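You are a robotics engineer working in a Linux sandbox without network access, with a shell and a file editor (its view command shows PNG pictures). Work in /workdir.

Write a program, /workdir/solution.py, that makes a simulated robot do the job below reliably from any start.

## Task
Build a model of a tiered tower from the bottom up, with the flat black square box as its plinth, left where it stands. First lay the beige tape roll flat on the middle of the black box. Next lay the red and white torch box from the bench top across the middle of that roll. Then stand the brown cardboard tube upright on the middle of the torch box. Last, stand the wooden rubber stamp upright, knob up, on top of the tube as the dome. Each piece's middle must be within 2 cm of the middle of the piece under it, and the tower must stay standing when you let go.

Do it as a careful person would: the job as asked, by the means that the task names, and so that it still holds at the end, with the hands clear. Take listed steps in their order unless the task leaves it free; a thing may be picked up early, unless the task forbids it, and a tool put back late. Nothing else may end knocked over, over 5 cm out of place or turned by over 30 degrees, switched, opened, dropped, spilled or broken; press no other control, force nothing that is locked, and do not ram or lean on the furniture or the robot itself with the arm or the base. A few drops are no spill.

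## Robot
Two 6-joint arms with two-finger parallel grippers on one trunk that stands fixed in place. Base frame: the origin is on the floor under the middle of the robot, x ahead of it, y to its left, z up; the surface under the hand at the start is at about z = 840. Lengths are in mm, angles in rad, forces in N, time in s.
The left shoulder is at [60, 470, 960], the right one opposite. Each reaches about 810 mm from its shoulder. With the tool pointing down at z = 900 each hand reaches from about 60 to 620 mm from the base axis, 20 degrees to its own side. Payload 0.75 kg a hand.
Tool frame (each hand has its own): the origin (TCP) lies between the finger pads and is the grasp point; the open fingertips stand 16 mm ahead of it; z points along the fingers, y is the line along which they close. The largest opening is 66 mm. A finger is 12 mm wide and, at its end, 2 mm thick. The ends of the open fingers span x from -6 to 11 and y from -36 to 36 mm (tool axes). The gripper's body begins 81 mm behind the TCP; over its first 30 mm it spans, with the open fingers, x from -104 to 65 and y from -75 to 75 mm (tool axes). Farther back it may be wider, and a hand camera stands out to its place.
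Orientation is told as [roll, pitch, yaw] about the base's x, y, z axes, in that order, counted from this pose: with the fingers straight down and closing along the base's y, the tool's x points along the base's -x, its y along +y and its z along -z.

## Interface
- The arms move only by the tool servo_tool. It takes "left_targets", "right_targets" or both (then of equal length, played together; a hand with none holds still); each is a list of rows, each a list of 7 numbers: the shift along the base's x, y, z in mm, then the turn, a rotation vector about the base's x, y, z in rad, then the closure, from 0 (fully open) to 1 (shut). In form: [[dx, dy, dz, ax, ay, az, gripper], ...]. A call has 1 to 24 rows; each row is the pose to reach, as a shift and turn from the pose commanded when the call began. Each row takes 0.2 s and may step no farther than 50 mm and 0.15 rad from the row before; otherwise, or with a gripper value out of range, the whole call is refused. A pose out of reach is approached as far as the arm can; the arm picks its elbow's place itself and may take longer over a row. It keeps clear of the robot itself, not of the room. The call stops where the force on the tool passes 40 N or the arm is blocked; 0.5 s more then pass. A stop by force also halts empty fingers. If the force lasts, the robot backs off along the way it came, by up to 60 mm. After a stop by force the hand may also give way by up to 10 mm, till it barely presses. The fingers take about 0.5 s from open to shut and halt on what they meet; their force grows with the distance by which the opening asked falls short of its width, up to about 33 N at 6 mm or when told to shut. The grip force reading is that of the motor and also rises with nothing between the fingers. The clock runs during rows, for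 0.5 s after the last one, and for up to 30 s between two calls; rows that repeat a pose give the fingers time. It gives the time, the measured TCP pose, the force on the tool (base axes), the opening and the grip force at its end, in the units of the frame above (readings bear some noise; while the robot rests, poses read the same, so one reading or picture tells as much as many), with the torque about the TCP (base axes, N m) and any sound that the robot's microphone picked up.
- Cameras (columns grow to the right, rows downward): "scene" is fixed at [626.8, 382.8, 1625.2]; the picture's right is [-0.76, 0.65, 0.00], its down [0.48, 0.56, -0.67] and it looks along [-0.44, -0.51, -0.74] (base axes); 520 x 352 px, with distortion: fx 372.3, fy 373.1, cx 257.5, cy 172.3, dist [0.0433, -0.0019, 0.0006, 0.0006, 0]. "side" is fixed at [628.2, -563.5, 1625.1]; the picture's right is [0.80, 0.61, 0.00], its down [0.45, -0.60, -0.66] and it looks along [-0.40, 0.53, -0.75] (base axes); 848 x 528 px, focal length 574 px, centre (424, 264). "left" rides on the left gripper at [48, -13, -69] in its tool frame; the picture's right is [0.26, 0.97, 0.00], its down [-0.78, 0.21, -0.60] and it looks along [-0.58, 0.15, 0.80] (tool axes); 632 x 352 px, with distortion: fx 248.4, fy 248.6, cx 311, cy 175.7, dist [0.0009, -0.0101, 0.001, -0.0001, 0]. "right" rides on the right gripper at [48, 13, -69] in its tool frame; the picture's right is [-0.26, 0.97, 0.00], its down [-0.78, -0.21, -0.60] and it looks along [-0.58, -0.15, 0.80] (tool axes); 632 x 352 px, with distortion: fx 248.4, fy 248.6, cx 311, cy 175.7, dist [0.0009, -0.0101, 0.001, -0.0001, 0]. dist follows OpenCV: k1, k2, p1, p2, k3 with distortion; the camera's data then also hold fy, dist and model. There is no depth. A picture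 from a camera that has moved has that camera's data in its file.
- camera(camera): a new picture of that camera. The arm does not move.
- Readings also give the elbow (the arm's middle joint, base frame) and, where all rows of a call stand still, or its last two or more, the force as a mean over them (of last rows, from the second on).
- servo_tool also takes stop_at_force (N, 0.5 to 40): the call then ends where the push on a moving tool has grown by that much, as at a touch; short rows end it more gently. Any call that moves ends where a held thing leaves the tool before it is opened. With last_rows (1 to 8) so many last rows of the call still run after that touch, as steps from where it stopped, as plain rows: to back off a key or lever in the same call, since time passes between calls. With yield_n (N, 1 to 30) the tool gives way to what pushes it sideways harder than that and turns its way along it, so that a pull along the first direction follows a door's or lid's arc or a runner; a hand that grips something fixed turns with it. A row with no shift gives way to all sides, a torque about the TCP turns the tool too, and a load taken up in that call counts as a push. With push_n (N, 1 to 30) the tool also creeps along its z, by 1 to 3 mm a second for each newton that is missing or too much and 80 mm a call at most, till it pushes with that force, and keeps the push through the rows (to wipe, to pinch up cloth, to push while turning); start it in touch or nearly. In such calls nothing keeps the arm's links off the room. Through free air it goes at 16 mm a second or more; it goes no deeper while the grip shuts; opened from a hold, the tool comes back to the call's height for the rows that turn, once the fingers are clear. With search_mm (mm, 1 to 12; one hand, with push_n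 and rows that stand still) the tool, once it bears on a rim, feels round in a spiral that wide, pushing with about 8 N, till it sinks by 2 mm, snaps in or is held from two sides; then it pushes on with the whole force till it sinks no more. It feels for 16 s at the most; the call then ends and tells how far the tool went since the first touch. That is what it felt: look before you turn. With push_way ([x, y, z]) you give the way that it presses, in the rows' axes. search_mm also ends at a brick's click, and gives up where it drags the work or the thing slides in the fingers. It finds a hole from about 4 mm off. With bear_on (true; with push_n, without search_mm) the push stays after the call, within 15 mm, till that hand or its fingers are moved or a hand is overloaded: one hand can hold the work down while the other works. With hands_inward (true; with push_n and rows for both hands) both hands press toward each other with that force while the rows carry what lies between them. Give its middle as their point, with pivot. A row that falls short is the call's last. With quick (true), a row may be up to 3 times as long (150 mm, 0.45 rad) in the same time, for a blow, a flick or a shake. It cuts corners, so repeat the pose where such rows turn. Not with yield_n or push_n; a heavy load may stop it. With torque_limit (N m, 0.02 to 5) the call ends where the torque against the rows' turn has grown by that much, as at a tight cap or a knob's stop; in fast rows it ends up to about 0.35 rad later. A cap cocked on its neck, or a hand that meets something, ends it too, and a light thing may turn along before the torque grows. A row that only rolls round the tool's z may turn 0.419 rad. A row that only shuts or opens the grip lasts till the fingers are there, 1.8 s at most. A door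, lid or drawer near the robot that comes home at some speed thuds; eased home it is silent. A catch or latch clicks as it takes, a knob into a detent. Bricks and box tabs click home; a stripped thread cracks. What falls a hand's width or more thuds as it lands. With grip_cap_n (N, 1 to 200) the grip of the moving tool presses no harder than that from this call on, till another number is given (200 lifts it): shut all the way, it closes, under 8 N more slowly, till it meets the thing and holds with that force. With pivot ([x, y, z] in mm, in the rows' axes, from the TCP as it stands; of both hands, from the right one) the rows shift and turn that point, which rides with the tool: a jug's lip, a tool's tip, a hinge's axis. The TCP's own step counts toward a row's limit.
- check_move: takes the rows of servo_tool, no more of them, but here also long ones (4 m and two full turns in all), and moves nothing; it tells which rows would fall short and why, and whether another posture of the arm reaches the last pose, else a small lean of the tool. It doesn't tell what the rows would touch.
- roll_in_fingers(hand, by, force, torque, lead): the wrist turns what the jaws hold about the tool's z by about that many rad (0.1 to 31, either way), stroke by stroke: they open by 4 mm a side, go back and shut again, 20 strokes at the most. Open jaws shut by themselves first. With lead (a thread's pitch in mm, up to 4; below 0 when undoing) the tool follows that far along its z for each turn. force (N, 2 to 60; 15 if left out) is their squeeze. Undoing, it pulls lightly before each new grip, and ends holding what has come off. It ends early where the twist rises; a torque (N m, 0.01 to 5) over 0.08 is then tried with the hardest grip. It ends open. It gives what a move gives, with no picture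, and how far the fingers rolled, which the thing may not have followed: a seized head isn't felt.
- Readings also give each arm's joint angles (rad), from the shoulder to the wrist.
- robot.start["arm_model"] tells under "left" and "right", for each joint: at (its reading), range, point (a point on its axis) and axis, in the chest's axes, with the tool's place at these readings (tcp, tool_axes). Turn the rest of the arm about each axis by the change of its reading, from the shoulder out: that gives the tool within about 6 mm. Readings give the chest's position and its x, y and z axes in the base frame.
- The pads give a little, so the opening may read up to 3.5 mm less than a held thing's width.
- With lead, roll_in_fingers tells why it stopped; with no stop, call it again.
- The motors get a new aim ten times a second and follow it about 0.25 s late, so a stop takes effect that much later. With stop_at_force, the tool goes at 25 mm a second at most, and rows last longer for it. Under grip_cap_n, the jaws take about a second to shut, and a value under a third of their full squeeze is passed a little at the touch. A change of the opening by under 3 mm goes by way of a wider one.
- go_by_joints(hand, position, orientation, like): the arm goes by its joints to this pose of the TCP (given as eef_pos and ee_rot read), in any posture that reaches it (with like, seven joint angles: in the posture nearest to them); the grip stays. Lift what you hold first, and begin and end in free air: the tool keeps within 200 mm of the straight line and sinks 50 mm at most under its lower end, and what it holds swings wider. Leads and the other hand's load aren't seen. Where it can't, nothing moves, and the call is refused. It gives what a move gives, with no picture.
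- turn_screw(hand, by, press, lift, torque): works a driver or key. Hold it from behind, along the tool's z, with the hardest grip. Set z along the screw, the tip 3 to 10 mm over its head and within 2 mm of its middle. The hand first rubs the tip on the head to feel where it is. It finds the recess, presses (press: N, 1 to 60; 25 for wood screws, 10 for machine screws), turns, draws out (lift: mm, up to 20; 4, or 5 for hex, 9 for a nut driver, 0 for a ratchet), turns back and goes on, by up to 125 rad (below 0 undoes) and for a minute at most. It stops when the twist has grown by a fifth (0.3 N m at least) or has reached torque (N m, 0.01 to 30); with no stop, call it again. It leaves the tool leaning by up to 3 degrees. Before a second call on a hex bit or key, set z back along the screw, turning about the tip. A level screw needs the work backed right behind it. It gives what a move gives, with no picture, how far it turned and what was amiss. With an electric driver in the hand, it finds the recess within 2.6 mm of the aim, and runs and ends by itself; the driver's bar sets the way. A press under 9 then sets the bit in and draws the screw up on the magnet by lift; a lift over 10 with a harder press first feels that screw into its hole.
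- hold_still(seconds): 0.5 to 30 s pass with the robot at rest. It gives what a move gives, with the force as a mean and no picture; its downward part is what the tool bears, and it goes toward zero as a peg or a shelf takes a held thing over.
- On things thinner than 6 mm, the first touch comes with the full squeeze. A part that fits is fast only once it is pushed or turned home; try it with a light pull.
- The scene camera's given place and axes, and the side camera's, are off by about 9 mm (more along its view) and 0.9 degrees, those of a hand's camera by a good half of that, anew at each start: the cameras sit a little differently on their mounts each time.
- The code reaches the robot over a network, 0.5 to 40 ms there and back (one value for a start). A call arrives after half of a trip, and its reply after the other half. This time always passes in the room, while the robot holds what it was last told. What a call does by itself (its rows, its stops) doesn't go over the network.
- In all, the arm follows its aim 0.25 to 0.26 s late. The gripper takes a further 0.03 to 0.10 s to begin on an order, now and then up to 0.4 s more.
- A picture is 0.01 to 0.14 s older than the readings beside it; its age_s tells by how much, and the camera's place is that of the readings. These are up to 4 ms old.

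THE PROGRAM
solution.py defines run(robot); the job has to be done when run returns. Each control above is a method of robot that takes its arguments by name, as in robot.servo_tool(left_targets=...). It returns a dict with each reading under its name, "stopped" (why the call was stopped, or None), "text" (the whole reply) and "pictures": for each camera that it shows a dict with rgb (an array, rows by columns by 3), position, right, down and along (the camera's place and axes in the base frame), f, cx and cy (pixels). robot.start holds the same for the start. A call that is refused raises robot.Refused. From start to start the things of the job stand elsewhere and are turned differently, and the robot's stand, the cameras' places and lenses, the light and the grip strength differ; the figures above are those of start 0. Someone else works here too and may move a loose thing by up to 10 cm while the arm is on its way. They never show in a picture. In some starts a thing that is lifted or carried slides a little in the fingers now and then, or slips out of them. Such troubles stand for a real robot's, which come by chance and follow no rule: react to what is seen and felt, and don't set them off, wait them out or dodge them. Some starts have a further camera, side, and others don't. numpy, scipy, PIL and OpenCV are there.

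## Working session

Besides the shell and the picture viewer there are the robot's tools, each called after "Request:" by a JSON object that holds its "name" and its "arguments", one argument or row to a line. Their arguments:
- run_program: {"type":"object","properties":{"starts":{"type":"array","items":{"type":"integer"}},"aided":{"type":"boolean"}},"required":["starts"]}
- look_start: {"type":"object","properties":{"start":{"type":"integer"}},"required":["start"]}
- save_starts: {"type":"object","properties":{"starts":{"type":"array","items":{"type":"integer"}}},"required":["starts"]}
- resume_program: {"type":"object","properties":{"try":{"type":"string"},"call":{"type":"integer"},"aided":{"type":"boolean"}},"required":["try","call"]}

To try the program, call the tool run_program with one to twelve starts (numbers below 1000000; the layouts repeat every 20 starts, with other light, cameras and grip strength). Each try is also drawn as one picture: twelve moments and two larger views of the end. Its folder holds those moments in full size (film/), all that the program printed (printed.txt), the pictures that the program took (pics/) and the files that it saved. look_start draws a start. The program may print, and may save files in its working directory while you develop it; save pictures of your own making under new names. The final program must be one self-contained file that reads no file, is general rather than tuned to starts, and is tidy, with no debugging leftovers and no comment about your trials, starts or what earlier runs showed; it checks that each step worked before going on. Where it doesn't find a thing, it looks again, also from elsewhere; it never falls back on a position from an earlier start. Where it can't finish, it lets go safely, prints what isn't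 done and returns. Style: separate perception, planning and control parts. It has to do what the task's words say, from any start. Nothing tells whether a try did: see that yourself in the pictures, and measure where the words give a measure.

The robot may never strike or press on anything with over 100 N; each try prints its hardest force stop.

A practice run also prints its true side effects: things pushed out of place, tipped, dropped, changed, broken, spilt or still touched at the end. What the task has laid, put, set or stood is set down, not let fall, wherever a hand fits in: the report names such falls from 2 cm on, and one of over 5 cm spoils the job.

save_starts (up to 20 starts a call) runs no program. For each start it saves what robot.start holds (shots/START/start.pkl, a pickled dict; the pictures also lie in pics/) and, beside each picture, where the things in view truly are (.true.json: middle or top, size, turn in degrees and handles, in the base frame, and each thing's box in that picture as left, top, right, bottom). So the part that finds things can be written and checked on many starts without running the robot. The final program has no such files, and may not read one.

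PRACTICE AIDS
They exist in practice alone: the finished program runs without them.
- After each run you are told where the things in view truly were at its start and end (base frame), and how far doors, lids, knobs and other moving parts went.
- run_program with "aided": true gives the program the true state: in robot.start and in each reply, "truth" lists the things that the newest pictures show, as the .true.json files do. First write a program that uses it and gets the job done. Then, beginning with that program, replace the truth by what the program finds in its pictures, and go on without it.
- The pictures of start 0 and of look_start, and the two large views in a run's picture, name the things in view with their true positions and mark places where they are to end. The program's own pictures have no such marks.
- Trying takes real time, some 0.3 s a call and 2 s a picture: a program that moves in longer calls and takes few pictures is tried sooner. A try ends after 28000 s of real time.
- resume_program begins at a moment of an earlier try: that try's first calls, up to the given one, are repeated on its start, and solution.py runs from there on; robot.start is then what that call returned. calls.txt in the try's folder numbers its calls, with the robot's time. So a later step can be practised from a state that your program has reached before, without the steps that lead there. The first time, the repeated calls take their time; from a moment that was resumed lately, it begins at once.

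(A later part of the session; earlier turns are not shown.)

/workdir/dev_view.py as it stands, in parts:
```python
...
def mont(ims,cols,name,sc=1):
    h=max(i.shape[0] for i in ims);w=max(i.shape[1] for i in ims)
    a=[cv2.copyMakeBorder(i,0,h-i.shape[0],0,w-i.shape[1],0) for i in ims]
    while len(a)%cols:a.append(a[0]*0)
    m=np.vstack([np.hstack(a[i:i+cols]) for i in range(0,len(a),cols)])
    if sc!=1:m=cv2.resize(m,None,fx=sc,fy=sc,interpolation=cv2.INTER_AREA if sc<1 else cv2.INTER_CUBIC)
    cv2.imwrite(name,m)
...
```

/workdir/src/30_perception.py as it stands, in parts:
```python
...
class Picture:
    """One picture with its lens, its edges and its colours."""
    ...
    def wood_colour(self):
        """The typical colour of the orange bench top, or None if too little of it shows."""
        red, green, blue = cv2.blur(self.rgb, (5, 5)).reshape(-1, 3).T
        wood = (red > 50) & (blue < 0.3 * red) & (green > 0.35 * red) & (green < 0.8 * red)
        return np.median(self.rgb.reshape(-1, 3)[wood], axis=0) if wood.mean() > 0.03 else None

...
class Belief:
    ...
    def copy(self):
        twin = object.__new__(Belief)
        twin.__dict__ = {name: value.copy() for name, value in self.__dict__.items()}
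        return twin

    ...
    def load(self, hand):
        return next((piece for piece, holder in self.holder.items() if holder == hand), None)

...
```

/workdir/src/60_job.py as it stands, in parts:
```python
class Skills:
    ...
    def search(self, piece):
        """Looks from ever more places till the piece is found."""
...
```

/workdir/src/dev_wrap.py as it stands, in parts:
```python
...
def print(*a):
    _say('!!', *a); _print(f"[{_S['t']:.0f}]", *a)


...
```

Request:
{"name": "run_program", "arguments": {
  "starts": [0,102,103,104,105,106,107,108,109,111],
  "aided": true
}}

```text
start 0: the program ran to its end; ended at 278 s after 185 calls; force stops 0; side effects: none; picture: runs/008_start0/film.png
truly, at the start (base frame, mm): beige tape roll middle [367.0, 180.0, 864.0], turned -3.0 degrees; flat dark box middle [399.0, -25.0, 865.0], turned 94.0 degrees; torch box middle [326.0, -346.0, 865.0], turned -90.0 degrees; empty label core middle [477.0, 145.0, 892.0], turned -112.0 degrees; rubber stamp middle [531.0, -242.0, 879.0], turned -90.0 degrees; small carton front flap middle [577.0, -435.0, 995.0], turned to 104.0 degrees (shut 0.0, open 110.0); small carton left flap middle [645.0, -343.0, 990.0], turned to 108.0 degrees (shut 0.0, open 110.0)
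truly, at the end (base frame, mm): beige tape roll middle [400.0, -26.0, 914.0], turned -17.0 degrees; flat dark box middle [399.0, -25.0, 865.0], turned 94.0 degrees; torch box middle [401.0, -26.0, 963.0], turned -152.0 degrees; empty label core middle [400.0, -24.0, 1040.0], turned -133.0 degrees; rubber stamp middle [397.0, -24.0, 1131.0], turned -37.0 degrees; small carton front flap middle [577.0, -435.0, 995.0], turned to 104.0 degrees (shut 0.0, open 110.0); small carton left flap middle [645.0, -343.0, 990.0], turned to 108.0 degrees (shut 0.0, open 110.0); wide carton front flap middle [494.0, 688.0, 1048.0], turned to 221.2 degrees (shut 0.0, open 150.0); ochre carton front flap middle [517.0, 696.0, 1104.0], turned to 218.2 degrees (shut 0.0, open 150.0); large carton front flap middle [545.0, 690.0, 1143.0], turned to 213.3 degrees (shut 0.0, open 150.0); small carton right flap middle [645.0, -522.0, 991.0], turned to 98.0 degrees (shut 0.0, open 110.0); tall carton front flap middle [575.0, 689.0, 1183.0], turned to 211.3 degrees (shut 0.0, open 150.0); small carton back flap middle [712.0, -435.0, 995.0], turned to 102.0 degrees (shut 0.0, open 110.0); huge carton front flap middle [481.0, 702.0, 981.0], turned to 236.0 degrees (shut 0.0, open 150.0); small carton middle [645.0, -435.0, 902.0], turned -90.0 degrees
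truly, parts that move: small carton front flap turns from 0 (shut) to 110 (open) degrees: 104 at the start, 104 to 104 on the way, 104 at the end; small carton left flap turns from 0 (shut) to 110 (open) degrees: 108 at the start, 108 to 108 on the way, 108 at the end; small carton right flap turns from 0 (shut) to 110 (open) degrees: 98 at the start, 98 to 98 on the way, 98 at the end; small carton back flap turns from 0 (shut) to 110 (open) degrees: 102 at the start, 102 to 102 on the way, 102 at the end; huge carton right flap turns from 0 (shut) to 150 (open) degrees: 241 at the start, 241 to 241 on the way, 241 at the end; wide carton right flap turns from 0 (shut) to 150 (open) degrees: 226.2 at the start, 226.2 to 226.2 on the way, 226.2 at the end; wide carton front flap turns from 0 (shut) to 150 (open) degrees: 221.2 at the start, 221.2 to 221.2 on the way, 221.2 at the end; ochre carton front flap turns from 0 (shut) to 150 (open) degrees: 218.2 at the start, 218.2 to 218.2 on the way, 218.2 at the end
[278] Done: the tower stands.

start 102: the program ran to its end; ended at 351 s after 216 calls; force stops 0; side effects: none; picture: runs/008_start102/film.png
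truly, at the start (base frame, mm): beige tape roll middle [353.0, 195.0, 864.0], turned -151.0 degrees; flat dark box middle [430.0, 0.0, 865.0], turned -90.0 degrees; torch box middle [349.0, -300.0, 865.0], turned -90.0 degrees; empty label core middle [533.0, 241.0, 892.0], turned -119.0 degrees; rubber stamp middle [554.0, -288.0, 879.0], turned -90.0 degrees; small carton front flap middle [577.0, -385.0, 995.0], turned to 104.0 degrees (shut 0.0, open 110.0); small carton left flap middle [645.0, -293.0, 990.0], turned to 108.0 degrees (shut 0.0, open 110.0)
truly, at the end (base frame, mm): beige tape roll middle [430.0, 2.0, 914.0], turned -163.0 degrees; flat dark box middle [430.0, 0.0, 865.0], turned -90.0 degrees; torch box middle [432.0, 0.0, 963.0], turned -116.0 degrees; empty label core middle [430.0, -1.0, 1040.0], turned -152.0 degrees; rubber stamp middle [428.0, -1.0, 1131.0], turned -84.0 degrees; small carton front flap middle [585.0, -382.0, 995.0], turned to 100.4 degrees (shut 0.0, open 110.0); small carton left flap middle [657.0, -294.0, 990.0], turned to 108.0 degrees (shut 0.0, open 110.0); small carton right flap middle [646.0, -473.0, 991.0], turned to 98.0 degrees (shut 0.0, open 110.0); small carton back flap middle [718.0, -389.0, 995.0], turned to 102.0 degrees (shut 0.0, open 110.0); small carton middle [651.0, -386.0, 902.0], turned -93.0 degrees
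truly, parts that move: small carton front flap turns from 0 (shut) to 110 (open) degrees: 104 at the start, 100.4 to 104 on the way, 100.4 at the end; small carton left flap turns from 0 (shut) to 110 (open) degrees: 108 at the start, 108 to 108 on the way, 108 at the end; small carton back flap turns from 0 (shut) to 110 (open) degrees: 102 at the start, 102 to 102 on the way, 102 at the end; small carton right flap turns from 0 (shut) to 110 (open) degrees: 98 at the start, 98 to 98 on the way, 98 at the end; huge carton right flap turns from 0 (shut) to 150 (open) degrees: 241 at the start, 241 to 241 on the way, 241 at the end; wide carton right flap turns from 0 (shut) to 150 (open) degrees: 226.2 at the start, 226.2 to 226.2 on the way, 226.2 at the end; ochre carton right flap turns from 0 (shut) to 150 (open) degrees: 217.2 at the start, 217.2 to 217.2 on the way, 217.2 at the end; large carton right flap turns from 0 (shut) to 150 (open) degrees: 214.3 at the start, 214.3 to 214.3 on the way, 214.3 at the end
[128] Taking stock: the right hand was stopped: stopped in row 5 (right hand): the held thing left the tool; the commanded pose is now the measured one.
[351] Done: the tower stands.

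start 103: the program ran to its end; ended at 280 s after 184 calls; force stops 0; side effects: none; picture: runs/008_start103/film.png
truly, at the start (base frame, mm): beige tape roll middle [338.0, 243.0, 864.0], turned -132.0 degrees; flat dark box middle [380.0, 50.0, 865.0], turned -90.0 degrees; torch box middle [341.0, -213.0, 865.0], turned -90.0 degrees; empty label core middle [474.0, 198.0, 892.0], turned -151.0 degrees; rubber stamp middle [472.0, -203.0, 879.0], turned -90.0 degrees; small carton left flap middle [595.0, -243.0, 990.0], turned to 108.0 degrees (shut 0.0, open 110.0); small carton front flap middle [527.0, -335.0, 995.0], turned to 104.0 degrees (shut 0.0, open 110.0)
truly, at the end (base frame, mm): beige tape roll middle [381.0, 50.0, 914.0], turned -139.0 degrees; flat dark box middle [380.0, 50.0, 865.0], turned -90.0 degrees; torch box middle [381.0, 49.0, 963.0], turned -122.0 degrees; empty label core middle [381.0, 49.0, 1040.0], turned 175.0 degrees; rubber stamp middle [379.0, 47.0, 1131.0], turned -31.0 degrees; small carton front flap middle [527.0, -335.0, 995.0], turned to 104.0 degrees (shut 0.0, open 110.0); small carton right flap middle [595.0, -422.0, 991.0], turned to 98.0 degrees (shut 0.0, open 110.0); small carton left flap middle [595.0, -243.0, 990.0], turned to 108.0 degrees (shut 0.0, open 110.0); small carton back flap middle [662.0, -335.0, 995.0], turned to 102.0 degrees (shut 0.0, open 110.0); small carton middle [595.0, -335.0, 902.0], turned -90.0 degrees
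truly, parts that move: small carton left flap turns from 0 (shut) to 110 (open) degrees: 108 at the start, 108 to 108 on the way, 108 at the end; small carton front flap turns from 0 (shut) to 110 (open) degrees: 104 at the start, 104 to 104 on the way, 104 at the end; small carton right flap turns from 0 (shut) to 110 (open) degrees: 98 at the start, 98 to 98 on the way, 98 at the end; small carton back flap turns from 0 (shut) to 110 (open) degrees: 102 at the start, 102 to 102 on the way, 102 at the end; huge carton right flap turns from 0 (shut) to 150 (open) degrees: 241 at the start, 241 to 241 on the way, 241 at the end
[279] Done: the tower stands.

start 104: the program ran to its end; ended at 303 s after 194 calls; force stops 0; side effects: label core broken; picture: runs/008_start104/film.png
truly, at the start (base frame, mm): beige tape roll middle [393.0, 246.0, 864.0], turned 175.0 degrees; flat dark box middle [464.0, 51.0, 865.0], turned 77.0 degrees; torch box middle [395.0, -226.0, 865.0], turned -90.0 degrees; empty label core middle [530.0, 231.0, 892.0], turned -59.0 degrees; rubber stamp middle [586.0, -130.0, 879.0], turned -90.0 degrees; small carton front flap middle [627.0, -335.0, 995.0], turned to 104.0 degrees (shut 0.0, open 110.0)
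truly, at the end (base frame, mm): beige tape roll middle [465.0, 52.0, 914.0], turned 146.0 degrees; flat dark box middle [464.0, 51.0, 865.0], turned 77.0 degrees; torch box middle [465.0, 51.0, 963.0], turned -129.0 degrees; empty label core middle [462.0, 55.0, 1040.0], turned -86.0 degrees; rubber stamp middle [463.0, 53.0, 1131.0], turned -94.0 degrees; small carton front flap middle [627.0, -335.0, 995.0], turned to 104.0 degrees (shut 0.0, open 110.0); small carton right flap middle [695.0, -422.0, 991.0], turned to 98.0 degrees (shut 0.0, open 110.0); small carton left flap middle [695.0, -243.0, 990.0], turned to 108.0 degrees (shut 0.0, open 110.0)
truly, parts that move: small carton front flap turns from 0 (shut) to 110 (open) degrees: 104 at the start, 104 to 104 on the way, 104 at the end; small carton left flap turns from 0 (shut) to 110 (open) degrees: 108 at the start, 108 to 108 on the way, 108 at the end; small carton right flap turns from 0 (shut) to 110 (open) degrees: 98 at the start, 98 to 98 on the way, 98 at the end; small carton back flap turns from 0 (shut) to 110 (open) degrees: 102 at the start, 102 to 102 on the way, 102 at the end; huge carton right flap turns from 0 (shut) to 150 (open) degrees: 241 at the start, 241 to 241 on the way, 241 at the end
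[303] Done: the tower stands.

start 105: the program ran to its end; ended at 389 s after 250 calls; force stops 4, the hardest at 40 N; side effects: none; picture: runs/008_start105/film.png
truly, at the start (base frame, mm): beige tape roll middle [354.0, 234.0, 864.0], turned 10.0 degrees; flat dark box middle [429.0, -10.0, 865.0], turned 178.0 degrees; torch box middle [342.0, -266.0, 865.0], turned -90.0 degrees; empty label core middle [516.0, 213.0, 892.0], turned -3.0 degrees; rubber stamp middle [537.0, -235.0, 879.0], turned -90.0 degrees; small carton front flap middle [577.0, -385.0, 995.0], turned to 104.0 degrees (shut 0.0, open 110.0); small carton left flap middle [645.0, -293.0, 990.0], turned to 108.0 degrees (shut 0.0, open 110.0)
truly, at the end (base frame, mm): beige tape roll middle [430.0, -10.0, 914.0], turned -21.0 degrees; flat dark box middle [429.0, -10.0, 865.0], turned 178.0 degrees; torch box middle [430.0, -11.0, 963.0], turned -152.0 degrees; empty label core middle [430.0, -9.0, 1040.0], turned -24.0 degrees; rubber stamp middle [431.0, -10.0, 1131.0], turned -38.0 degrees; small carton front flap middle [577.0, -385.0, 995.0], turned to 104.0 degrees (shut 0.0, open 110.0); small carton left flap middle [645.0, -293.0, 990.0], turned to 108.0 degrees (shut 0.0, open 110.0); small carton right flap middle [645.0, -472.0, 991.0], turned to 98.0 degrees (shut 0.0, open 110.0); small carton back flap middle [712.0, -385.0, 995.0], turned to 102.0 degrees (shut 0.0, open 110.0); small carton middle [645.0, -385.0, 902.0], turned -90.0 degrees; wide carton front flap middle [494.0, 738.0, 1048.0], turned to 221.2 degrees (shut 0.0, open 150.0)
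truly, parts that move: small carton front flap turns from 0 (shut) to 110 (open) degrees: 104 at the start, 104 to 104 on the way, 104 at the end; small carton left flap turns from 0 (shut) to 110 (open) degrees: 108 at the start, 108 to 108 on the way, 108 at the end; small carton right flap turns from 0 (shut) to 110 (open) degrees: 98 at the start, 98 to 98 on the way, 98 at the end; small carton back flap turns from 0 (shut) to 110 (open) degrees: 102 at the start, 102 to 102 on the way, 102 at the end; huge carton right flap turns from 0 (shut) to 150 (open) degrees: 241 at the start, 241 to 241 on the way, 241 at the end; wide carton right flap turns from 0 (shut) to 150 (open) degrees: 226.2 at the start, 226.2 to 226.2 on the way, 226.2 at the end; ochre carton right flap turns from 0 (shut) to 150 (open) degrees: 217.2 at the start, 217.2 to 217.2 on the way, 217.2 at the end; wide carton front flap turns from 0 (shut) to 150 (open) degrees: 221.2 at the start, 221.2 to 221.2 on the way, 221.2 at the end
[133] Taking stock: the torch box cannot be seen over its place.
[153] Taking stock: the right hand was stopped: stopped in row 5 (right hand): the force on the tool passed its limit at 40 N (the readings are from after the stop); the commanded pose is now the measured one.
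[158] Taking stock: the right hand was stopped: stopped in row 5 (right hand): the force on the tool passed its limit at 40 N (the readings are from after the stop); the commanded pose is now the measured one.
[163] Taking stock: the right hand was stopped: stopped in row 4 (right hand): the force on the tool passed its limit at 40 N (the readings are from after the stop); the commanded pose is now the measured one.
[168] Taking stock: the right hand was stopped: stopped in row 4 (right hand): the force on the tool passed its limit at 40 N (the readings are from after the stop); the commanded pose is now the measured one.
[389] Done: the tower stands.

start 106: the program ran to its end; ended at 323 s after 200 calls; force stops 0; side effects: none; picture: runs/008_start106/film.png
truly, at the start (base frame, mm): beige tape roll middle [418.0, 239.0, 864.0], turned 98.0 degrees; flat dark box middle [442.0, -3.0, 865.0], turned -79.0 degrees; torch box middle [414.0, -324.0, 865.0], turned -90.0 degrees; empty label core middle [506.0, 257.0, 892.0], turned 88.0 degrees; rubber stamp middle [500.0, -298.0, 879.0], turned -90.0 degrees
truly, at the end (base frame, mm): beige tape roll middle [443.0, -1.0, 914.0], turned 80.0 degrees; flat dark box middle [442.0, -3.0, 865.0], turned -79.0 degrees; torch box middle [442.0, -1.0, 963.0], turned -129.0 degrees; empty label core middle [440.0, 1.0, 1040.0], turned 39.0 degrees; rubber stamp middle [438.0, 2.0, 1131.0], turned -83.0 degrees; small carton front flap middle [627.0, -385.0, 995.0], turned to 104.0 degrees (shut 0.0, open 110.0); small carton left flap middle [695.0, -293.0, 990.0], turned to 108.0 degrees (shut 0.0, open 110.0); small carton right flap middle [695.0, -472.0, 991.0], turned to 98.0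 degrees (shut 0.0, open 110.0)
truly, parts that move: small carton front flap turns from 0 (shut) to 110 (open) degrees: 104 at the start, 104 to 104 on the way, 104 at the end; small carton left flap turns from 0 (shut) to 110 (open) degrees: 108 at the start, 108 to 108 on the way, 108 at the end; huge carton front flap turns from 0 (shut) to 150 (open) degrees: 236 at the start, 236 to 236 on the way, 236 at the end; wide carton front flap turns from 0 (shut) to 150 (open) degrees: 221.2 at the start, 221.2 to 221.2 on the way, 221.2 at the end; ochre carton front flap turns from 0 (shut) to 150 (open) degrees: 218.2 at the start, 218.2 to 218.2 on the way, 218.2 at the end; huge carton right flap turns from 0 (shut) to 150 (open) degrees: 241 at the start, 241 to 241 on the way, 241 at the end; large carton front flap turns from 0 (shut) to 150 (open) degrees: 213.3 at the start, 213.3 to 213.3 on the way, 213.3 at the end; tall carton front flap turns from 0 (shut) to 150 (open) degrees: 211.3 at the start, 211.3 to 211.3 on the way, 211.3 at the end
[44] Taking stock: the tape roll has moved.
[323] Done: the tower stands.

start 107: the program ran to its end; ended at 290 s after 182 calls; force stops 0; side effects: none; picture: runs/008_start107/film.png
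truly, at the start (base frame, mm): beige tape roll middle [349.0, 213.0, 864.0], turned 67.0 degrees; flat dark box middle [430.0, 0.0, 865.0], turned -90.0 degrees; torch box middle [392.0, -308.0, 865.0], turned -90.0 degrees; empty label core middle [495.0, 151.0, 892.0], turned 180.0 degrees; rubber stamp middle [403.0, -156.0, 879.0], turned -90.0 degrees; small carton front flap middle [577.0, -385.0, 995.0], turned to 104.0 degrees (shut 0.0, open 110.0); small carton left flap middle [645.0, -293.0, 990.0], turned to 108.0 degrees (shut 0.0, open 110.0)
truly, at the end (base frame, mm): beige tape roll middle [432.0, 2.0, 914.0], turned 49.0 degrees; flat dark box middle [430.0, 0.0, 865.0], turned -90.0 degrees; torch box middle [430.0, 2.0, 963.0], turned -128.0 degrees; empty label core middle [430.0, 2.0, 1040.0], turned 171.0 degrees; rubber stamp middle [428.0, 2.0, 1131.0], turned -112.0 degrees; small carton front flap middle [577.0, -385.0, 995.0], turned to 104.0 degrees (shut 0.0, open 110.0); small carton left flap middle [645.0, -293.0, 990.0], turned to 108.0 degrees (shut 0.0, open 110.0); small carton right flap middle [645.0, -472.0, 991.0], turned to 98.0 degrees (shut 0.0, open 110.0); small carton back flap middle [712.0, -385.0, 995.0], turned to 102.0 degrees (shut 0.0, open 110.0); small carton middle [645.0, -385.0, 902.0], turned -90.0 degrees
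truly, parts that move: small carton front flap turns from 0 (shut) to 110 (open) degrees: 104 at the start, 104 to 104 on the way, 104 at the end; small carton left flap turns from 0 (shut) to 110 (open) degrees: 108 at the start, 108 to 108 on the way, 108 at the end; small carton right flap turns from 0 (shut) to 110 (open) degrees: 98 at the start, 98 to 98 on the way, 98 at the end; small carton back flap turns from 0 (shut) to 110 (open) degrees: 102 at the start, 102 to 102 on the way, 102 at the end; huge carton right flap turns from 0 (shut) to 150 (open) degrees: 241 at the start, 241 to 241 on the way, 241 at the end
[290] Done: the tower stands.

start 108: the program ran to its end; ended at 275 s after 181 calls; force stops 0; side effects: none; picture: runs/008_start108/film.png
truly, at the start (base frame, mm): beige tape roll middle [380.0, 223.0, 864.0], turned 179.0 degrees; flat dark box middle [430.0, 0.0, 865.0], turned -90.0 degrees; torch box middle [318.0, -243.0, 865.0], turned -90.0 degrees; empty label core middle [492.0, 192.0, 892.0], turned 13.0 degrees; rubber stamp middle [502.0, -207.0, 879.0], turned -90.0 degrees; small carton front flap middle [577.0, -385.0, 995.0], turned to 104.0 degrees (shut 0.0, open 110.0); small carton left flap middle [645.0, -293.0, 990.0], turned to 108.0 degrees (shut 0.0, open 110.0)
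truly, at the end (base frame, mm): beige tape roll middle [428.0, -2.0, 914.0], turned 169.0 degrees; flat dark box middle [430.0, 0.0, 865.0], turned -90.0 degrees; torch box middle [427.0, -3.0, 963.0], turned -141.0 degrees; empty label core middle [427.0, -4.0, 1040.0], turned -5.0 degrees; rubber stamp middle [424.0, -5.0, 1131.0], turned -38.0 degrees; small carton front flap middle [577.0, -385.0, 995.0], turned to 104.0 degrees (shut 0.0, open 110.0); small carton left flap middle [645.0, -293.0, 990.0], turned to 108.0 degrees (shut 0.0, open 110.0); small carton right flap middle [645.0, -472.0, 991.0], turned to 98.0 degrees (shut 0.0, open 110.0); small carton back flap middle [712.0, -385.0, 995.0], turned to 102.0 degrees (shut 0.0, open 110.0); small carton middle [645.0, -385.0, 902.0], turned -90.0 degrees; wide carton front flap middle [494.0, 738.0, 1048.0], turned to 221.2 degrees (shut 0.0, open 150.0)
truly, parts that move: small carton front flap turns from 0 (shut) to 110 (open) degrees: 104 at the start, 104 to 104 on the way, 104 at the end; small carton left flap turns from 0 (shut) to 110 (open) degrees: 108 at the start, 108 to 108 on the way, 108 at the end; small carton right flap turns from 0 (shut) to 110 (open) degrees: 98 at the start, 98 to 98 on the way, 98 at the end; small carton back flap turns from 0 (shut) to 110 (open) degrees: 102 at the start, 102 to 102 on the way, 102 at the end; huge carton right flap turns from 0 (shut) to 150 (open) degrees: 241 at the start, 241 to 241 on the way, 241 at the end; wide carton right flap turns from 0 (shut) to 150 (open) degrees: 226.2 at the start, 226.2 to 226.2 on the way, 226.2 at the end; wide carton front flap turns from 0 (shut) to 150 (open) degrees: 221.2 at the start, 221.2 to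 221.2 on the way, 221.2 at the end
[274] Done: the tower stands.

start 109: the program ran to its end; ended at 380 s after 214 calls; force stops 0; side effects: none; picture: runs/008_start109/film.png
truly, at the start (base frame, mm): beige tape roll middle [368.0, 249.0, 864.0], turned 9.0 degrees; flat dark box middle [380.0, 50.0, 865.0], turned -90.0 degrees; torch box middle [282.0, -193.0, 865.0], turned -90.0 degrees; empty label core middle [488.0, 195.0, 892.0], turned -73.0 degrees; rubber stamp middle [393.0, -112.0, 879.0], turned -90.0 degrees; small carton left flap middle [595.0, -243.0, 990.0], turned to 108.0 degrees (shut 0.0, open 110.0); small carton front flap middle [527.0, -335.0, 995.0], turned to 104.0 degrees (shut 0.0, open 110.0)
truly, at the end (base frame, mm): beige tape roll middle [380.0, 50.0, 914.0], turned -27.0 degrees; flat dark box middle [380.0, 50.0, 865.0], turned -90.0 degrees; torch box middle [380.0, 51.0, 963.0], turned -134.0 degrees; empty label core middle [380.0, 52.0, 1040.0], turned -64.0 degrees; rubber stamp middle [379.0, 51.0, 1131.0], turned -105.0 degrees; small carton front flap middle [527.0, -335.0, 995.0], turned to 104.0 degrees (shut 0.0, open 110.0); small carton right flap middle [595.0, -422.0, 991.0], turned to 98.0 degrees (shut 0.0, open 110.0); small carton left flap middle [595.0, -243.0, 990.0], turned to 108.0 degrees (shut 0.0, open 110.0); small carton back flap middle [662.0, -335.0, 995.0], turned to 102.0 degrees (shut 0.0, open 110.0); small carton middle [595.0, -335.0, 902.0], turned -90.0 degrees
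truly, parts that move: small carton left flap turns from 0 (shut) to 110 (open) degrees: 108 at the start, 108 to 108 on the way, 108 at the end; small carton front flap turns from 0 (shut) to 110 (open) degrees: 104 at the start, 104 to 104 on the way, 104 at the end; small carton right flap turns from 0 (shut) to 110 (open) degrees: 98 at the start, 98 to 98 on the way, 98 at the end; small carton back flap turns from 0 (shut) to 110 (open) degrees: 102 at the start, 102 to 102 on the way, 102 at the end; huge carton right flap turns from 0 (shut) to 150 (open) degrees: 241 at the start, 241 to 241 on the way, 241 at the end; wide carton right flap turns from 0 (shut) to 150 (open) degrees: 226.2 at the start, 226.2 to 226.2 on the way, 226.2 at the end; ochre carton right flap turns from 0 (shut) to 150 (open) degrees: 217.2 at the start, 217.2 to 217.2 on the way, 217.2 at the end
[44] Taking stock: the tape roll is not seen where it should be.
[380] Done: the tower stands.

start 111: the program ran to its end; ended at 338 s after 194 calls; force stops 0; side effects: none; picture: runs/008_start111/film.png
truly, at the start (base frame, mm): beige tape roll middle [359.0, 378.0, 864.0], turned -179.0 degrees; flat dark box middle [346.0, 153.0, 865.0], turned 10.0 degrees; torch box middle [299.0, -141.0, 865.0], turned -90.0 degrees; empty label core middle [487.0, 400.0, 892.0], turned -117.0 degrees; rubber stamp middle [462.0, -42.0, 879.0], turned -90.0 degrees; small carton front flap middle [527.0, -235.0, 995.0], turned to 104.0 degrees (shut 0.0, open 110.0); small carton right flap middle [595.0, -322.0, 991.0], turned to 98.0 degrees (shut 0.0, open 110.0); barcode scanner middle [585.0, -582.0, 871.0], turned -2.0 degrees; scanner trigger middle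 [594.0, -559.0, 871.0], slid to -0.0 (shut 0.0, open 4.0); medium carton left flap middle [665.0, -697.0, 1041.0], turned to 132.0 degrees (shut 0.0, open 132.0)
truly, at the end (base frame, mm): beige tape roll middle [347.0, 152.0, 914.0], turned 145.0 degrees; flat dark box middle [346.0, 153.0, 865.0], turned 10.0 degrees; torch box middle [347.0, 151.0, 963.0], turned -59.0 degrees; empty label core middle [347.0, 149.0, 1040.0], turned -159.0 degrees; rubber stamp middle [346.0, 149.0, 1131.0], turned -123.0 degrees; small carton front flap middle [527.0, -235.0, 995.0], turned to 104.0 degrees (shut 0.0, open 110.0); small carton right flap middle [595.0, -322.0, 991.0], turned to 98.0 degrees (shut 0.0, open 110.0); small carton left flap middle [595.0, -143.0, 990.0], turned to 108.0 degrees (shut 0.0, open 110.0); small carton back flap middle [662.0, -235.0, 995.0], turned to 102.0 degrees (shut 0.0, open 110.0); small carton middle [595.0, -235.0, 902.0], turned -90.0 degrees
truly, parts that move: small carton front flap turns from 0 (shut) to 110 (open) degrees: 104 at the start, 104 to 104 on the way, 104 at the end; small carton right flap turns from 0 (shut) to 110 (open) degrees: 98 at the start, 98 to 98 on the way, 98 at the end; scanner trigger slides from 0 (shut) to 4 (open) mm: -0 at the start, -0 to -0 on the way, -0 at the end; medium carton left flap turns from 0 (shut) to 132 (open) degrees: 132 at the start, 132 to 132 on the way, 132 at the end; small carton left flap turns from 0 (shut) to 110 (open) degrees: 108 at the start, 108 to 108 on the way, 108 at the end; small carton back flap turns from 0 (shut) to 110 (open) degrees: 102 at the start, 102 to 102 on the way, 102 at the end; huge carton right flap turns from 0 (shut) to 150 (open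) degrees: 241 at the start, 241 to 241 on the way, 241 at the end; wide carton right flap turns from 0 (shut) to 150 (open) degrees: 226.2 at the start, 226.2 to 226.2 on the way, 226.2 at the end
[338] Done: the tower stands.
```

```bash
cd /workdir; grep -hE "fingers.* 0\] ->" runs/008_start*/log.txt | awk '{print $(NF-5),$(NF-1),$NF}' | sort | awk '{a[$1]=a[$1]" "$2"/"$3} END{for(k in a)print k,a[k]}'; echo; sed -n '/== take torch/,/== take card/p' runs/008_start105/log.txt | sed -n '/fingers right \[55/,$p' | cut -c1-175 | head -48
```

```text
[55  49.1/32.2 49.2/28.4 49.2/32.2 49.3/32.6 49.3/32.6 49.4/20.6 49.4/31.2 49.4/32.5 49.5/25.5 49.5/32.7 49.6/27.0 49.7/21.3
[37  26.2/33.3 26.7/33.1 27.2/22.1 28.9/33.0 29.0/32.9 29.0/33.0 29.1/28.0 29.5/20.8 29.6/25.5 29.6/28.7
[38  28.6/29.6 29.3/31.0 30.0/28.2 30.3/31.7 30.6/27.9 30.6/31.5 30.6/32.1 30.8/20.0 30.8/25.0 31.2/21.1
[20  14.3/30.7 14.7/23.5 14.7/29.9 14.9/33.1 15.5/28.9 15.8/33.1 16.1/21.3 16.1/32.8 16.4/25.5 16.6/20.0

[ 118.8 #62]   fingers right [55 48  0] -> 49.3 32.6
[ 120.4 #63]   move right by [-0.   0.4 35.4] err [-1.8 -0.9  1.2] 0.5deg dq [  0. -83. -45. -73. 106. 102.] eq [  2. -10.   7.  -5.  -1.  -1.] F [-0.6, -0.4, -10.6] op 50.9
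[ 121.4 #65] 026_right ok:blac,tape,torc,card  torc[-1.3 -1.6 41.2] lean 9.4/0 inhand[15.7 -1.4 17.3]
[ 121.4 #65] == stand torch box
[ 126.0 #66]   move right by [-0.1  0.3 50.4] err [ 3.2  1.4 -0.9] 0.2deg dq [  0. -92. -89. -71. 157. 114.] eq [ -1.  14. -12.   1.   2.   0.] F [0.5, 0.3, -11.6] op 49.4
[ 130.5 #67]   move right by [ 41.2 206.8 128.8] err [  1.6   1.7 -13.3] 2.7deg dq [ 551.  269. -703. -687.   -2. 1737.] eq [  8.  35. -18. -25.  30.  16.] F [-8.9, -15.6, -9.
[ 132.0 #68]   move right by [ 41.   53.9 -57.1] err [-0.2 -4.5 -3. ] 0.4deg dq [ -18.  234. -148.   15. -133.   -1.] eq [ -5. -10.  25.   1. -11.   4.] F [-12.6, -16.0, -4.7]
[ 133.0 #71] 027_left ok:blac,tape,card MISSED:torc torc[-3.4 -3.7 45. ] lean 0.1/1 inhand[15.8 -1.4 17.3]
[ 133.0 #71] 028_right ok:blac,tape MISSED:torc torc[-2.3 -4.  46. ] lean 0.3/1 inhand[15.8 -1.4 17.3]
[ 133.0 #71] !! Taking stock: the torch box cannot be seen over its place.
[ 133.0 #71] == make_safe 
[ 138.0 #73]   fingers left [66.] -> 66.1 0.1
[ 138.0 #73] == _put_back torch box
[ 142.9 #74]   move right by [-42.8 -55.2  70.7] err [1.2 4.5 6.5] 0.6deg dq [  10. -269.  164.   10.  105.  -16.] eq [  3.   9. -30.   3.  11.  -6.] F [12.5, 18.2, 2.8] op 49
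[ 147.8 #75]   move right by [ -46.6 -209.1 -129.6] err [-1.2 -1.5 11.6] 1.5deg dq [ -626.  -307.   801.   904.   -35. -1933.] eq [-18. -19. -14.  13.  45.   4.] F [14.0, 6.0,
[ 149.4 #76]   move right by [  0.8   0.9 -62.3] err [-1.   0.8 -1.1] 1.0deg dq [  18.  122.   98.   93. -182. -170.] eq [-1.  9. -6.  1. 15.  3.] F [4.6, -2.4, 13.3] op 49.3
[ 150.4 #78] 029_right ok:tape MISSED:torc torc[ 0.1 -4.3 44.3] lean 0.8/0 inhand[15.8 -1.4 17.3]
[ 153.1 #79] !! Taking stock: the right hand was stopped: stopped in row 5 (right hand): the force on the tool passed its limit at 40 N (the readings are from after the stop);
[ 153.1 #79] == make_safe 
[ 154.9 #81]   fingers left [66.] -> 66.1 0.0
[ 154.9 #81] == _put_back torch box
[ 155.9 #83] 030_right ok:tape MISSED:torc torc[-1.2 -3.1 36.2] lean 2.8/0 inhand[15.8 -1.4 17.3]
[ 158.1 #84] !! Taking stock: the right hand was stopped: stopped in row 5 (right hand): the force on the tool passed its limit at 40 N (the readings are from after the stop);
[ 158.1 #84] == make_safe 
[ 159.9 #86]   fingers left [66.] -> 66.1 0.1
[ 159.9 #86] == _put_back torch box
[ 160.9 #88] 031_right ok:tape MISSED:torc torc[-1.6 -3.4 35.8] lean 2.8/0 inhand[15.8 -1.4 17.3]
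[ 163.1 #89] !! Taking stock: the right hand was stopped: stopped in row 4 (right hand): the force on the tool passed its limit at 40 N (the readings are from after the stop);
[ 163.1 #89] == make_safe 
[ 164.8 #91]   fingers left [66.] -> 66.1 0.0
[ 164.8 #91] == _put_back torch box
[ 165.9 #93] 032_right ok:tape MISSED:torc torc[-1.6 -2.9 35.2] lean 3.1/0 inhand[15.8 -1.4 17.3]
[ 168.2 #94] !! Taking stock: the right hand was stopped: stopped in row 4 (right hand): the force on the tool passed its limit at 40 N (the readings are from after the stop);
[ 168.2 #94] == make_safe 
[ 170.0 #96]   fingers left [66.] -> 66.1 0.1
[ 170.0 #96] == _put_back torch box
[ 171.0 #98] 033_right ok:tape,torc  torc[-1.3  2.2  4.6] lean 4.3/0 inhand[32.   1.8 43. ]
[ 173.8 #99]   move right by [ -3.8 -14.3   7.1] err [ 0.5  0.6 -1. ] 0.3deg dq [ -86.  -23.   35.   81.   79. -139.] eq [ 4.  3. -2. -4. -5.  7.] F [14.3, 5.7, -7.0] op 49.5
[ 174.8 #101] 034_right ok:blac,tape,torc,rubb  torc[-0.9  6.1  1.1] rubb[6.4 2.  1. ] lean 3.4/4 inhand[31.9  1.7 48.5]
[ 178.5 #102]   move right by [ 0.3 -1.1 -7.9] err [-1.1 -0.3  0.4] 0.8deg dq [ 24.  17. -17. -77. -22.  67.] eq [ -8.  -0.   5.  17.  10. -16.] F [-12.7, -5.5, 11.3] op 49.5
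[ 178.5 #102] == _let_go torch box
[ 180.2 #103]   fingers right [48. 54. 60. 66.] -> 66.0 0.1
[ 182.5 #104]   move right by [ -2.1 -49.2  63.8] err [1.  1.8 0.6] 0.5deg dq [-176. -183.  -58. -172.  265.  108.] eq [  5.  -2.   1.   6. -10.  -0.] F [0.1, 1.9, -10.4] op 6
[ 183.3 #105]   fingers right [66.] -> 66.0 0.1
[ 184.3 #108] 035_left ok:blac,tape,card,rubb  torc[-1.7  6.2  0.2]
[ 184.3 #108] 036_right ok:blac,tape,torc,card,rubb  
[ 188.9 #109]   move right by [ -3.3 -49.7  63.1] err [ 0.3 -0.3  0.6] 0.1deg dq [-187. -105. -130.  -85.  289.   27.] eq [-0. -1. -1. -1. -0.  2.] F [1.4, 1.6, -10.2] op 66.0
[ 190.2 #110]   move right by [-0.   0.8 28.6] err [-0.7 -0.2  1.4] 0.2deg dq [  1. -22. -76. -10.  80.  63.] eq [ 1. -1. -5. -4.  7.  5.] F [0.1, 0.5, -8.9] op 66.0
```

```bash
cd /workdir && cat > dev_slide.py <<'EOF'
import sys,re,glob,numpy as np
for f in sorted(glob.glob(f'runs/{sys.argv[1]}_start*/log.txt')):
    out=[];cur=None
    for l in open(f):
        m=re.search(r'== take (\w+)',l)
        if m: cur=[m[1][:4]];out.append(cur)
        m=re.search(r'(\d+)_(\w+) ok:.*'+(cur[0] if cur else 'xx')+r'\[(.*?)\].* lean (\S+) inhand\[(.*)\]',l)
        if m:
            e=np.array(m[3].split(),float);h=np.array(m[5].split(),float)
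            cur.append((norm:=np.linalg.norm(e),h,m[4]))
    print(f.split('/')[1],' | '.join(f"{c[0]} "+(f"{c[1][1].round()}->{c[-1][1].round()} err "+','.join(f'{x[0]:.0f}' for x in c[1:]) if len(c)>1 else '') for c in out))
EOF
python dev_slide.py 008 | sed 's/\. / /g; s/\.\]/]/g; s/  */ /g'
```

```text
008_start0 tape [ 17 -44 34]->[ 14 -43 36] err 2,3,2,2,1,2,1 | torc [11 -0 24]->[14 0 29] err 3,1,1,1,1,1,1 | card [41 0 52]->[40 1 54] err 1,3,3,2,3,3,3,3,3 | rubb [44 0 45]->[43 -0 42] err 3,2,2,3,3,3,3
008_start102 tape [16 44 31]->[16 45 30] err 2,1,2,2,2,2,2 | torc [21 -2 42]->[21 -2 42] err 2 | torc [16 -3 24]->[18 -3 27] err 2,2,3,3,3,0,1 | card [37 0 54]->[39 1 54] err 3,2,2,2,3,3,3 | rubb [50 -3 35]->[51 -2 32] err 3,4,4,3,3,4,4
008_start103 tape [16 44 31]->[15 44 30] err 3,2,1,1,1,1,1 | torc [14 -0 24]->[15 -0 24] err 3,2,2,2,3,1,1 | card [38 -0 51]->[39 -0 52] err 2,2,2,2,2,3,2,2,2 | rubb [51 -1 37]->[50 -0 36] err 3,3,3,3,3,3,3
008_start104 tape [13 44 31]->[13 44 31] err 2,4,2,3,2,2,2 | torc [22 0 20]->[20 0 21] err 3,2,2,1,1,2,2 | card [34 1 55]->[35 1 55] err 7,2,7,2,6,3,7,3,6,3,6 | rubb [57 0 28]->[57 0 28] err 4,4,3,3,3,3,2
008_start105 tape [14 44 28]->[14 45 28] err 3,2,4,3,3,2,2 | torc [16 -1 17]->[32 2 48] err 41,45,46,45,36,36,35,5,6 | torc [14 -2 18]->[34 1 56] err 41,3,2,2,2,0,0 | card [39 0 54]->[39 0 54] err 4,2,3,2,3,3,3 | rubb [48 -0 39]->[49 -0 40] err 4,3,3,3,3,3,3
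008_start106 tape | tape [ 14 -44 31]->[ 14 -44 31] err 2,2,2,1,1,2,2 | torc [12 -3 25]->[12 -4 25] err 3,1,1,2,2,1,1 | card [43 1 49]->[44 1 49] err 3,3,3,2,2,3,3,2,2 | rubb [54 1 34]->[53 1 34] err 3,4,4,3,3,3,3
008_start107 tape [15 44 33]->[15 45 32] err 2,4,2,2,1,2,2 | torc [13 -3 24]->[13 -3 24] err 1,1,2,1,1,2,1 | card [38 0 53]->[38 1 53] err 3,2,2,2,2,3,2 | rubb [54 1 36]->[54 1 36] err 4,4,4,3,3,3,3
008_start108 tape [ 17 -44 31]->[ 17 -44 32] err 2,1,2,1,1,1,1 | torc [11 1 25]->[12 -0 25] err 2,2,2,2,2,2,2 | card [39 -0 53]->[41 -0 54] err 3,3,3,2,2,2,2 | rubb [49 0 42]->[49 0 42] err 3,2,2,2,2,3,3
008_start109 tape | tape [15 44 30]->[15 45 29] err 2,1,1,1,1,2,2 | torc [14 -0 25]->[16 -0 24] err 1,2,2,1,1,1,1 | card [39 -1 53]->[38 -0 54] err 3,2,2,2,2,2,2,2,2 | rubb [52 1 37]->[53 0 41] err 6,3,3,2,2,3,3
008_start111 tape [ 15 -44 31]->[ 15 -44 31] err 1,1,1,2,2,1,1 | torc [17 0 23]->[18 0 22] err 3,2,2,1,1,2,2 | card [35 1 56]->[35 1 57] err 2,2,2,2,2,2,2 | rubb [47 1 44]->[47 1 44] err 2,3,3,3,4,4,4
```

```bash
cd /workdir && python -c "
import cv2
from dev_view import mont
a=[cv2.imread(f'runs/008_start105/ov_{n}.jpg') for n in ['025_right','026_right','027_left','028_right']]
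mont(a,2,'v/a.png')"; sed -n '/== take torch/,/== take card/p' runs/008_start102/log.txt | sed -n '/fingers right \[55/,$p' | cut -c1-165 | grep -v "move" | head -32
```

```text
[ 119.0 #63]   fingers right [55 48  0] -> 49.3 32.6
[ 122.1 #66] 026_right ok:blac,tape,torc,card  torc[-1.1  1.8  1.1] lean 2.0/1 inhand[21.  -2.2 42.3]
[ 122.1 #66] == stand torch box
[ 127.7 #67] !! Taking stock: the right hand was stopped: stopped in row 5 (right hand): the held thing left the tool; the commanded pose is now the measured one.
[ 127.7 #67] == make_safe 
[ 129.4 #69]   fingers left [66.] -> 65.9 0.1
[ 130.6 #70]   fingers right [66.] -> 65.3 0.1
[ 130.6 #70] == search torch box
[ 139.6 #77] 027_scene ok:blac,tape,card MISSED:rubb rubb[ 1.4 -1.   1. ]
[ 139.6 #77] 028_side ok:blac,tape,card,rubb  
[ 139.6 #77] 029_left ok:blac,card  
[ 139.6 #77] 030_right ok:blac,tape,rubb  
[ 139.6 #77] FIND torch box ['scene', 'side', 'left', 'right'] {'right', 'scene', 'side'} [ 362.1 -277.1  839.8] lean 0
[ 139.6 #77] PLAN torch box right tilt 30 head 86 -> 40 flip False [ 0.3  0.2  2.2  0.8  0.8 -1.8] [ 0.9  0.6  1.1 -0.1  1.   0.3] cpu 3.6
[ 139.6 #77] == take torch box
[ 160.1 #80] 031_left ok:blac,tape,card,rubb  
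[ 165.7 #83] 032_right ok:blac,tape,torc,rubb  
[ 171.9 #85]   fingers right [66] -> 65.3 0.1
[ 172.9 #87] 033_right ok:blac,tape,torc,card,rubb  
[ 176.8 #90] 034_right ok:blac,tape,torc,card,rubb  
[ 181.2 #93] 035_right ok:blac,tape,torc  
[ 184.1 #96] 036_right ok:blac,tape,torc  
[ 186.3 #97]   fingers right [55 48  0] -> 49.5 32.7
[ 188.9 #100] 037_right ok:tape,torc,card  torc[ 1.4 -0.5  0.2] lean 0.2/0 inhand[16.3 -3.4 24.1]
[ 188.9 #100] == stand torch box
[ 197.0 #105] 038_left ok:blac,tape,torc,card,rubb  torc[-1.2  1.4  1.5] lean 4.2/4 inhand[16.2 -3.3 26.6]
[ 197.0 #105] 039_right ok:torc  torc[-1.3  1.4  1.7] lean 4.3/4 inhand[17.4 -3.4 28.1]
[ 201.2 #109] 040_left ok:blac,tape,torc,card,rubb  torc[-1.6  0.7  2.6] lean 0.9/1 inhand[17.5 -3.2 27.6]
[ 201.2 #109] 041_right ok:blac,torc  torc[-1.4  0.6  2.7] lean 0.5/1 inhand[17.7 -3.3 27.9]
[ 205.8 #113] 042_left ok:blac,tape,torc,card,rubb  torc[-0.4 -0.3  0. ] lean 0.7/1 inhand[18.6 -3.  28.6]
[ 205.8 #113] 043_right ok:blac,tape,torc  torc[-0.6 -0.1  0.4] lean 0.4/1 inhand[18.5 -3.2 27.3]
[ 205.8 #113] == _let_go torch box
```

View /workdir/v/a.png

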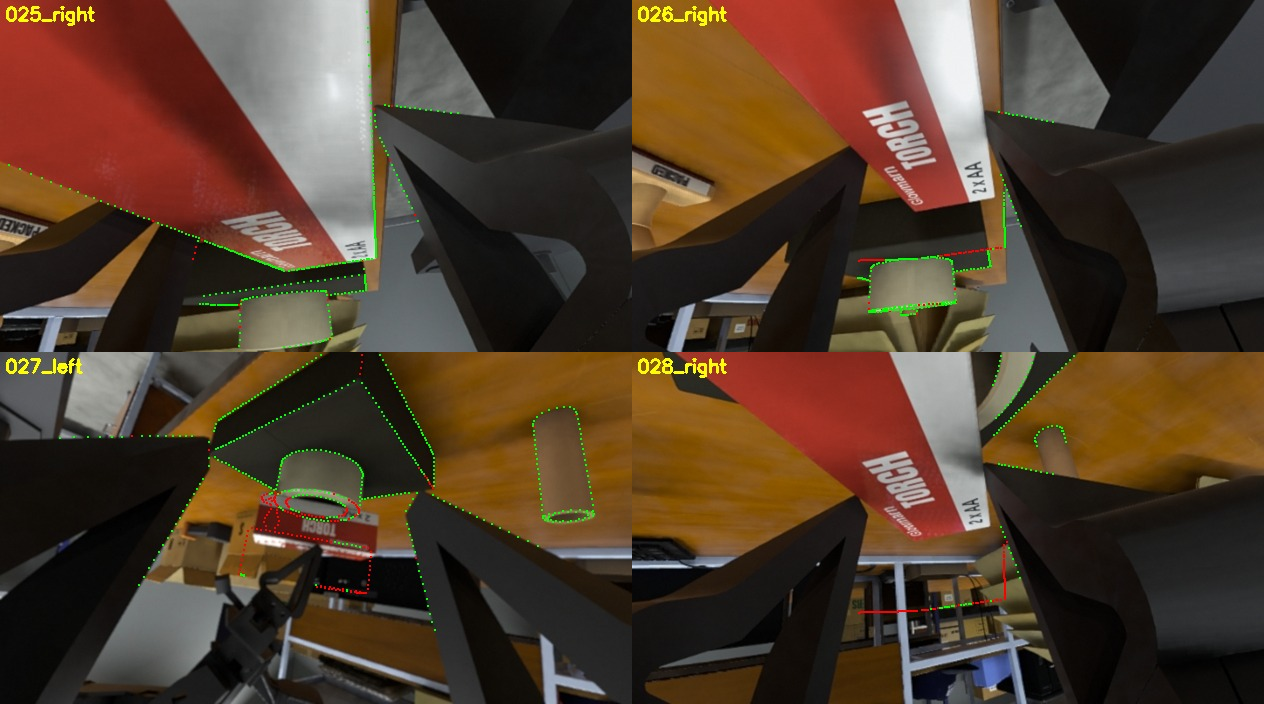

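```bash
cd /workdir && cat > dev_calls.py <<'EOF'
import pickle,sys,numpy as np
L=pickle.load(open(f'runs/{sys.argv[1]}/log.pkl','rb')); h=sys.argv[2]; a,b=map(int,sys.argv[3:5])
for i in range(a,b+1):
    n,kw,r=L[i]
    if 't' in r and h+'_opening' in r: print(i,n,len(kw.get(h+'_targets',[])),r['t'],r[h+'_eef_pos'],'F',r[h+'_contact_force'],'op',r[h+'_opening'],r[h+'_grasp_force'],r.get('stopped'),[l for l in r['text'].split('\n') if 'sound' in l or 'heard' in l])
    else: print(i,n,[(t['centre'],t.get('tilt')) for t in r.get('truth',[]) if t['name']==sys.argv[5]])
EOF
python dev_calls.py 008_start105 right 61 67 'torch box'; echo; grep -n "fingers right \[55" runs/008_start105/log.txt; python dev_calls.py 008_start102 right 63 68 'torch box'; echo;  python dev_calls.py 006_start1 right 66 73 'torch box'; python dev_calls.py 008_start103 right 60 66 'torch box'
```

```text
61 camera [([342.0, -266.0, 865.0], 0)]
62 servo_tool 3 118.8 [340.8, -263.2, 866.7] F [0.5, -2.0, 4.3] op 49.3 32.6 None []
63 servo_tool 5 120.4 [339.0, -263.7, 903.3] F [-0.6, -0.4, -10.6] op 50.9 0.0 None []
64 hold_still 0 121.4 [338.9, -263.7, 904.0] F [1.5, 1.4, -9.2] op 49.4 33.1 None []
65 camera [([340.0, -266.0, 866.0], 0)]
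66 servo_tool 3 126.0 [342.0, -262.0, 953.5] F [0.5, 0.3, -11.6] op 49.4 32.9 None []
67 servo_tool 20 130.5 [384.7, -53.4, 1069.0] F [-8.9, -15.6, -9.9] op 49.4 33.0 None []

60:[ 118.8 #62]   fingers right [55 48  0] -> 49.3 32.6
124:[ 224.1 #131]   fingers right [55 48  0] -> 49.4 32.5
63 servo_tool 3 119.0 [353.1, -293.6, 863.5] F [-1.0, 0.5, 5.9] op 49.3 32.6 None []
64 servo_tool 5 121.1 [354.7, -293.8, 900.8] F [0.2, -0.3, -12.5] op 49.6 32.7 None []
65 hold_still 0 122.1 [355.0, -293.7, 901.2] F [1.2, 1.2, -11.0] op 49.6 32.9 None []
66 camera [([355.0, -301.0, 883.0], 1)]
67 servo_tool 5 127.7 [354.3, -295.3, 1011.3] F [1.7, 1.4, 2.9] op 0.0 23.1 stopped in row 5 (right hand): the held thing left the tool; the commanded pose is now the measured one []
68 hold_still 0 128.7 [354.3, -295.3, 1011.2] F [2.1, 1.5, 2.3] op 0.0 23.5 None []

66 servo_tool 3 116.6 [400.8, -201.8, 866.9] F [-8.2, -4.2, 2.3] op 49.6 32.7 None []
67 servo_tool 6 118.3 [400.7, -202.8, 904.7] F [-0.7, -0.5, -11.0] op 49.4 32.2 None []
68 hold_still 0 119.3 [400.9, -202.5, 905.3] F [-0.4, -0.7, -11.1] op 49.4 32.6 None []
69 camera [([403.0, -210.0, 880.0], 0)]
70 servo_tool 5 123.6 [404.8, -202.6, 1014.3] F [-0.6, -0.4, -11.7] op 49.4 32.1 None []
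71 servo_tool 14 127.0 [388.2, -70.8, 1087.5] F [-6.9, -10.7, -6.8] op 49.4 32.6 None []
72 servo_tool 6 128.7 [425.2, -19.1, 1014.9] F [-14.4, -18.1, -7.1] op 49.4 32.0 None []
73 hold_still 0 129.7 [425.7, -18.6, 1014.9] F [-14.2, -17.5, -7.3] op 49.4 31.8 None []
60 hold_still 0 114.5 [345.0, -214.0, 872.2] F [3.6, 0.5, 6.1] op 65.8 0.2 None []
61 camera [([341.0, -213.0, 865.0], 0)]
62 servo_tool 3 116.6 [344.9, -213.5, 872.2] F [-0.5, 0.4, 3.5] op 49.5 25.5 None []
63 servo_tool 6 118.4 [342.7, -214.7, 907.8] F [-1.1, -0.1, -12.5] op 49.5 25.6 None []
64 hold_still 0 119.4 [343.3, -214.5, 909.0] F [-1.2, -0.8, -11.1] op 49.5 25.2 None []
65 camera [([340.0, -214.0, 901.0], 0)]
66 servo_tool 5 123.2 [342.8, -212.9, 1020.1] F [0.2, 0.2, -11.4] op 49.5 25.9 None []
```

```bash
cd /workdir
cat > dev_bench.py <<'EOF'
from dev_lib import *
ims=[]
for s in map(int,sys.argv[2:]):
    st=pickle.load(open(f'shots/{s}/start.pkl','rb'))
    c=sys.argv[1]
    if c not in st['pictures']: continue
    p=Picture(c,st['pictures'][c]); bc=p.wood_colour()
    red,green,blue=cv2.split(cv2.GaussianBlur(p.rgb,(0,0),.8)+2)
    hue=np.log(green/red*(bc[0]+2)/(bc[1]+2)); pale=blue/np.sqrt(red*green); light=np.log(green/(bc[1]+2))
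    bp=(bc[2]+2)/np.sqrt((bc[0]+2)*(bc[1]+2))
    m=(abs(hue)<.22)&(pale<bp+.17)&(light>-1.6)
    im=p.rgb[:,:,::-1].astype(np.uint8); o=im.copy(); o[m]=(0.4*o[m]+[0,150,0]).astype(np.uint8)
    print(s,bc,bp); ims+=[im,o]
mont(ims,4,'v/a.png',.75 if c=='scene' else .5)
EOF
python dev_bench.py scene 2 3 5 8 11 14; for s in $(seq 0 19); do ls shots/$s/pics | grep -c side.png; done | tr '\n' ' '
```

```text
2 [107.  70.  18.] 0.22576183
3 [101.  63.  14.] 0.19554408
5 [91. 60. 15.] 0.2238781
8 [104.  66.  15.] 0.20023571
11 [97. 65. 17.] 0.23329134
14 [93. 60. 13.] 0.19544907
1 1 1 1 1 1 1 1 1 1 1 1 1 1 1 1 1 1 1 1 
```

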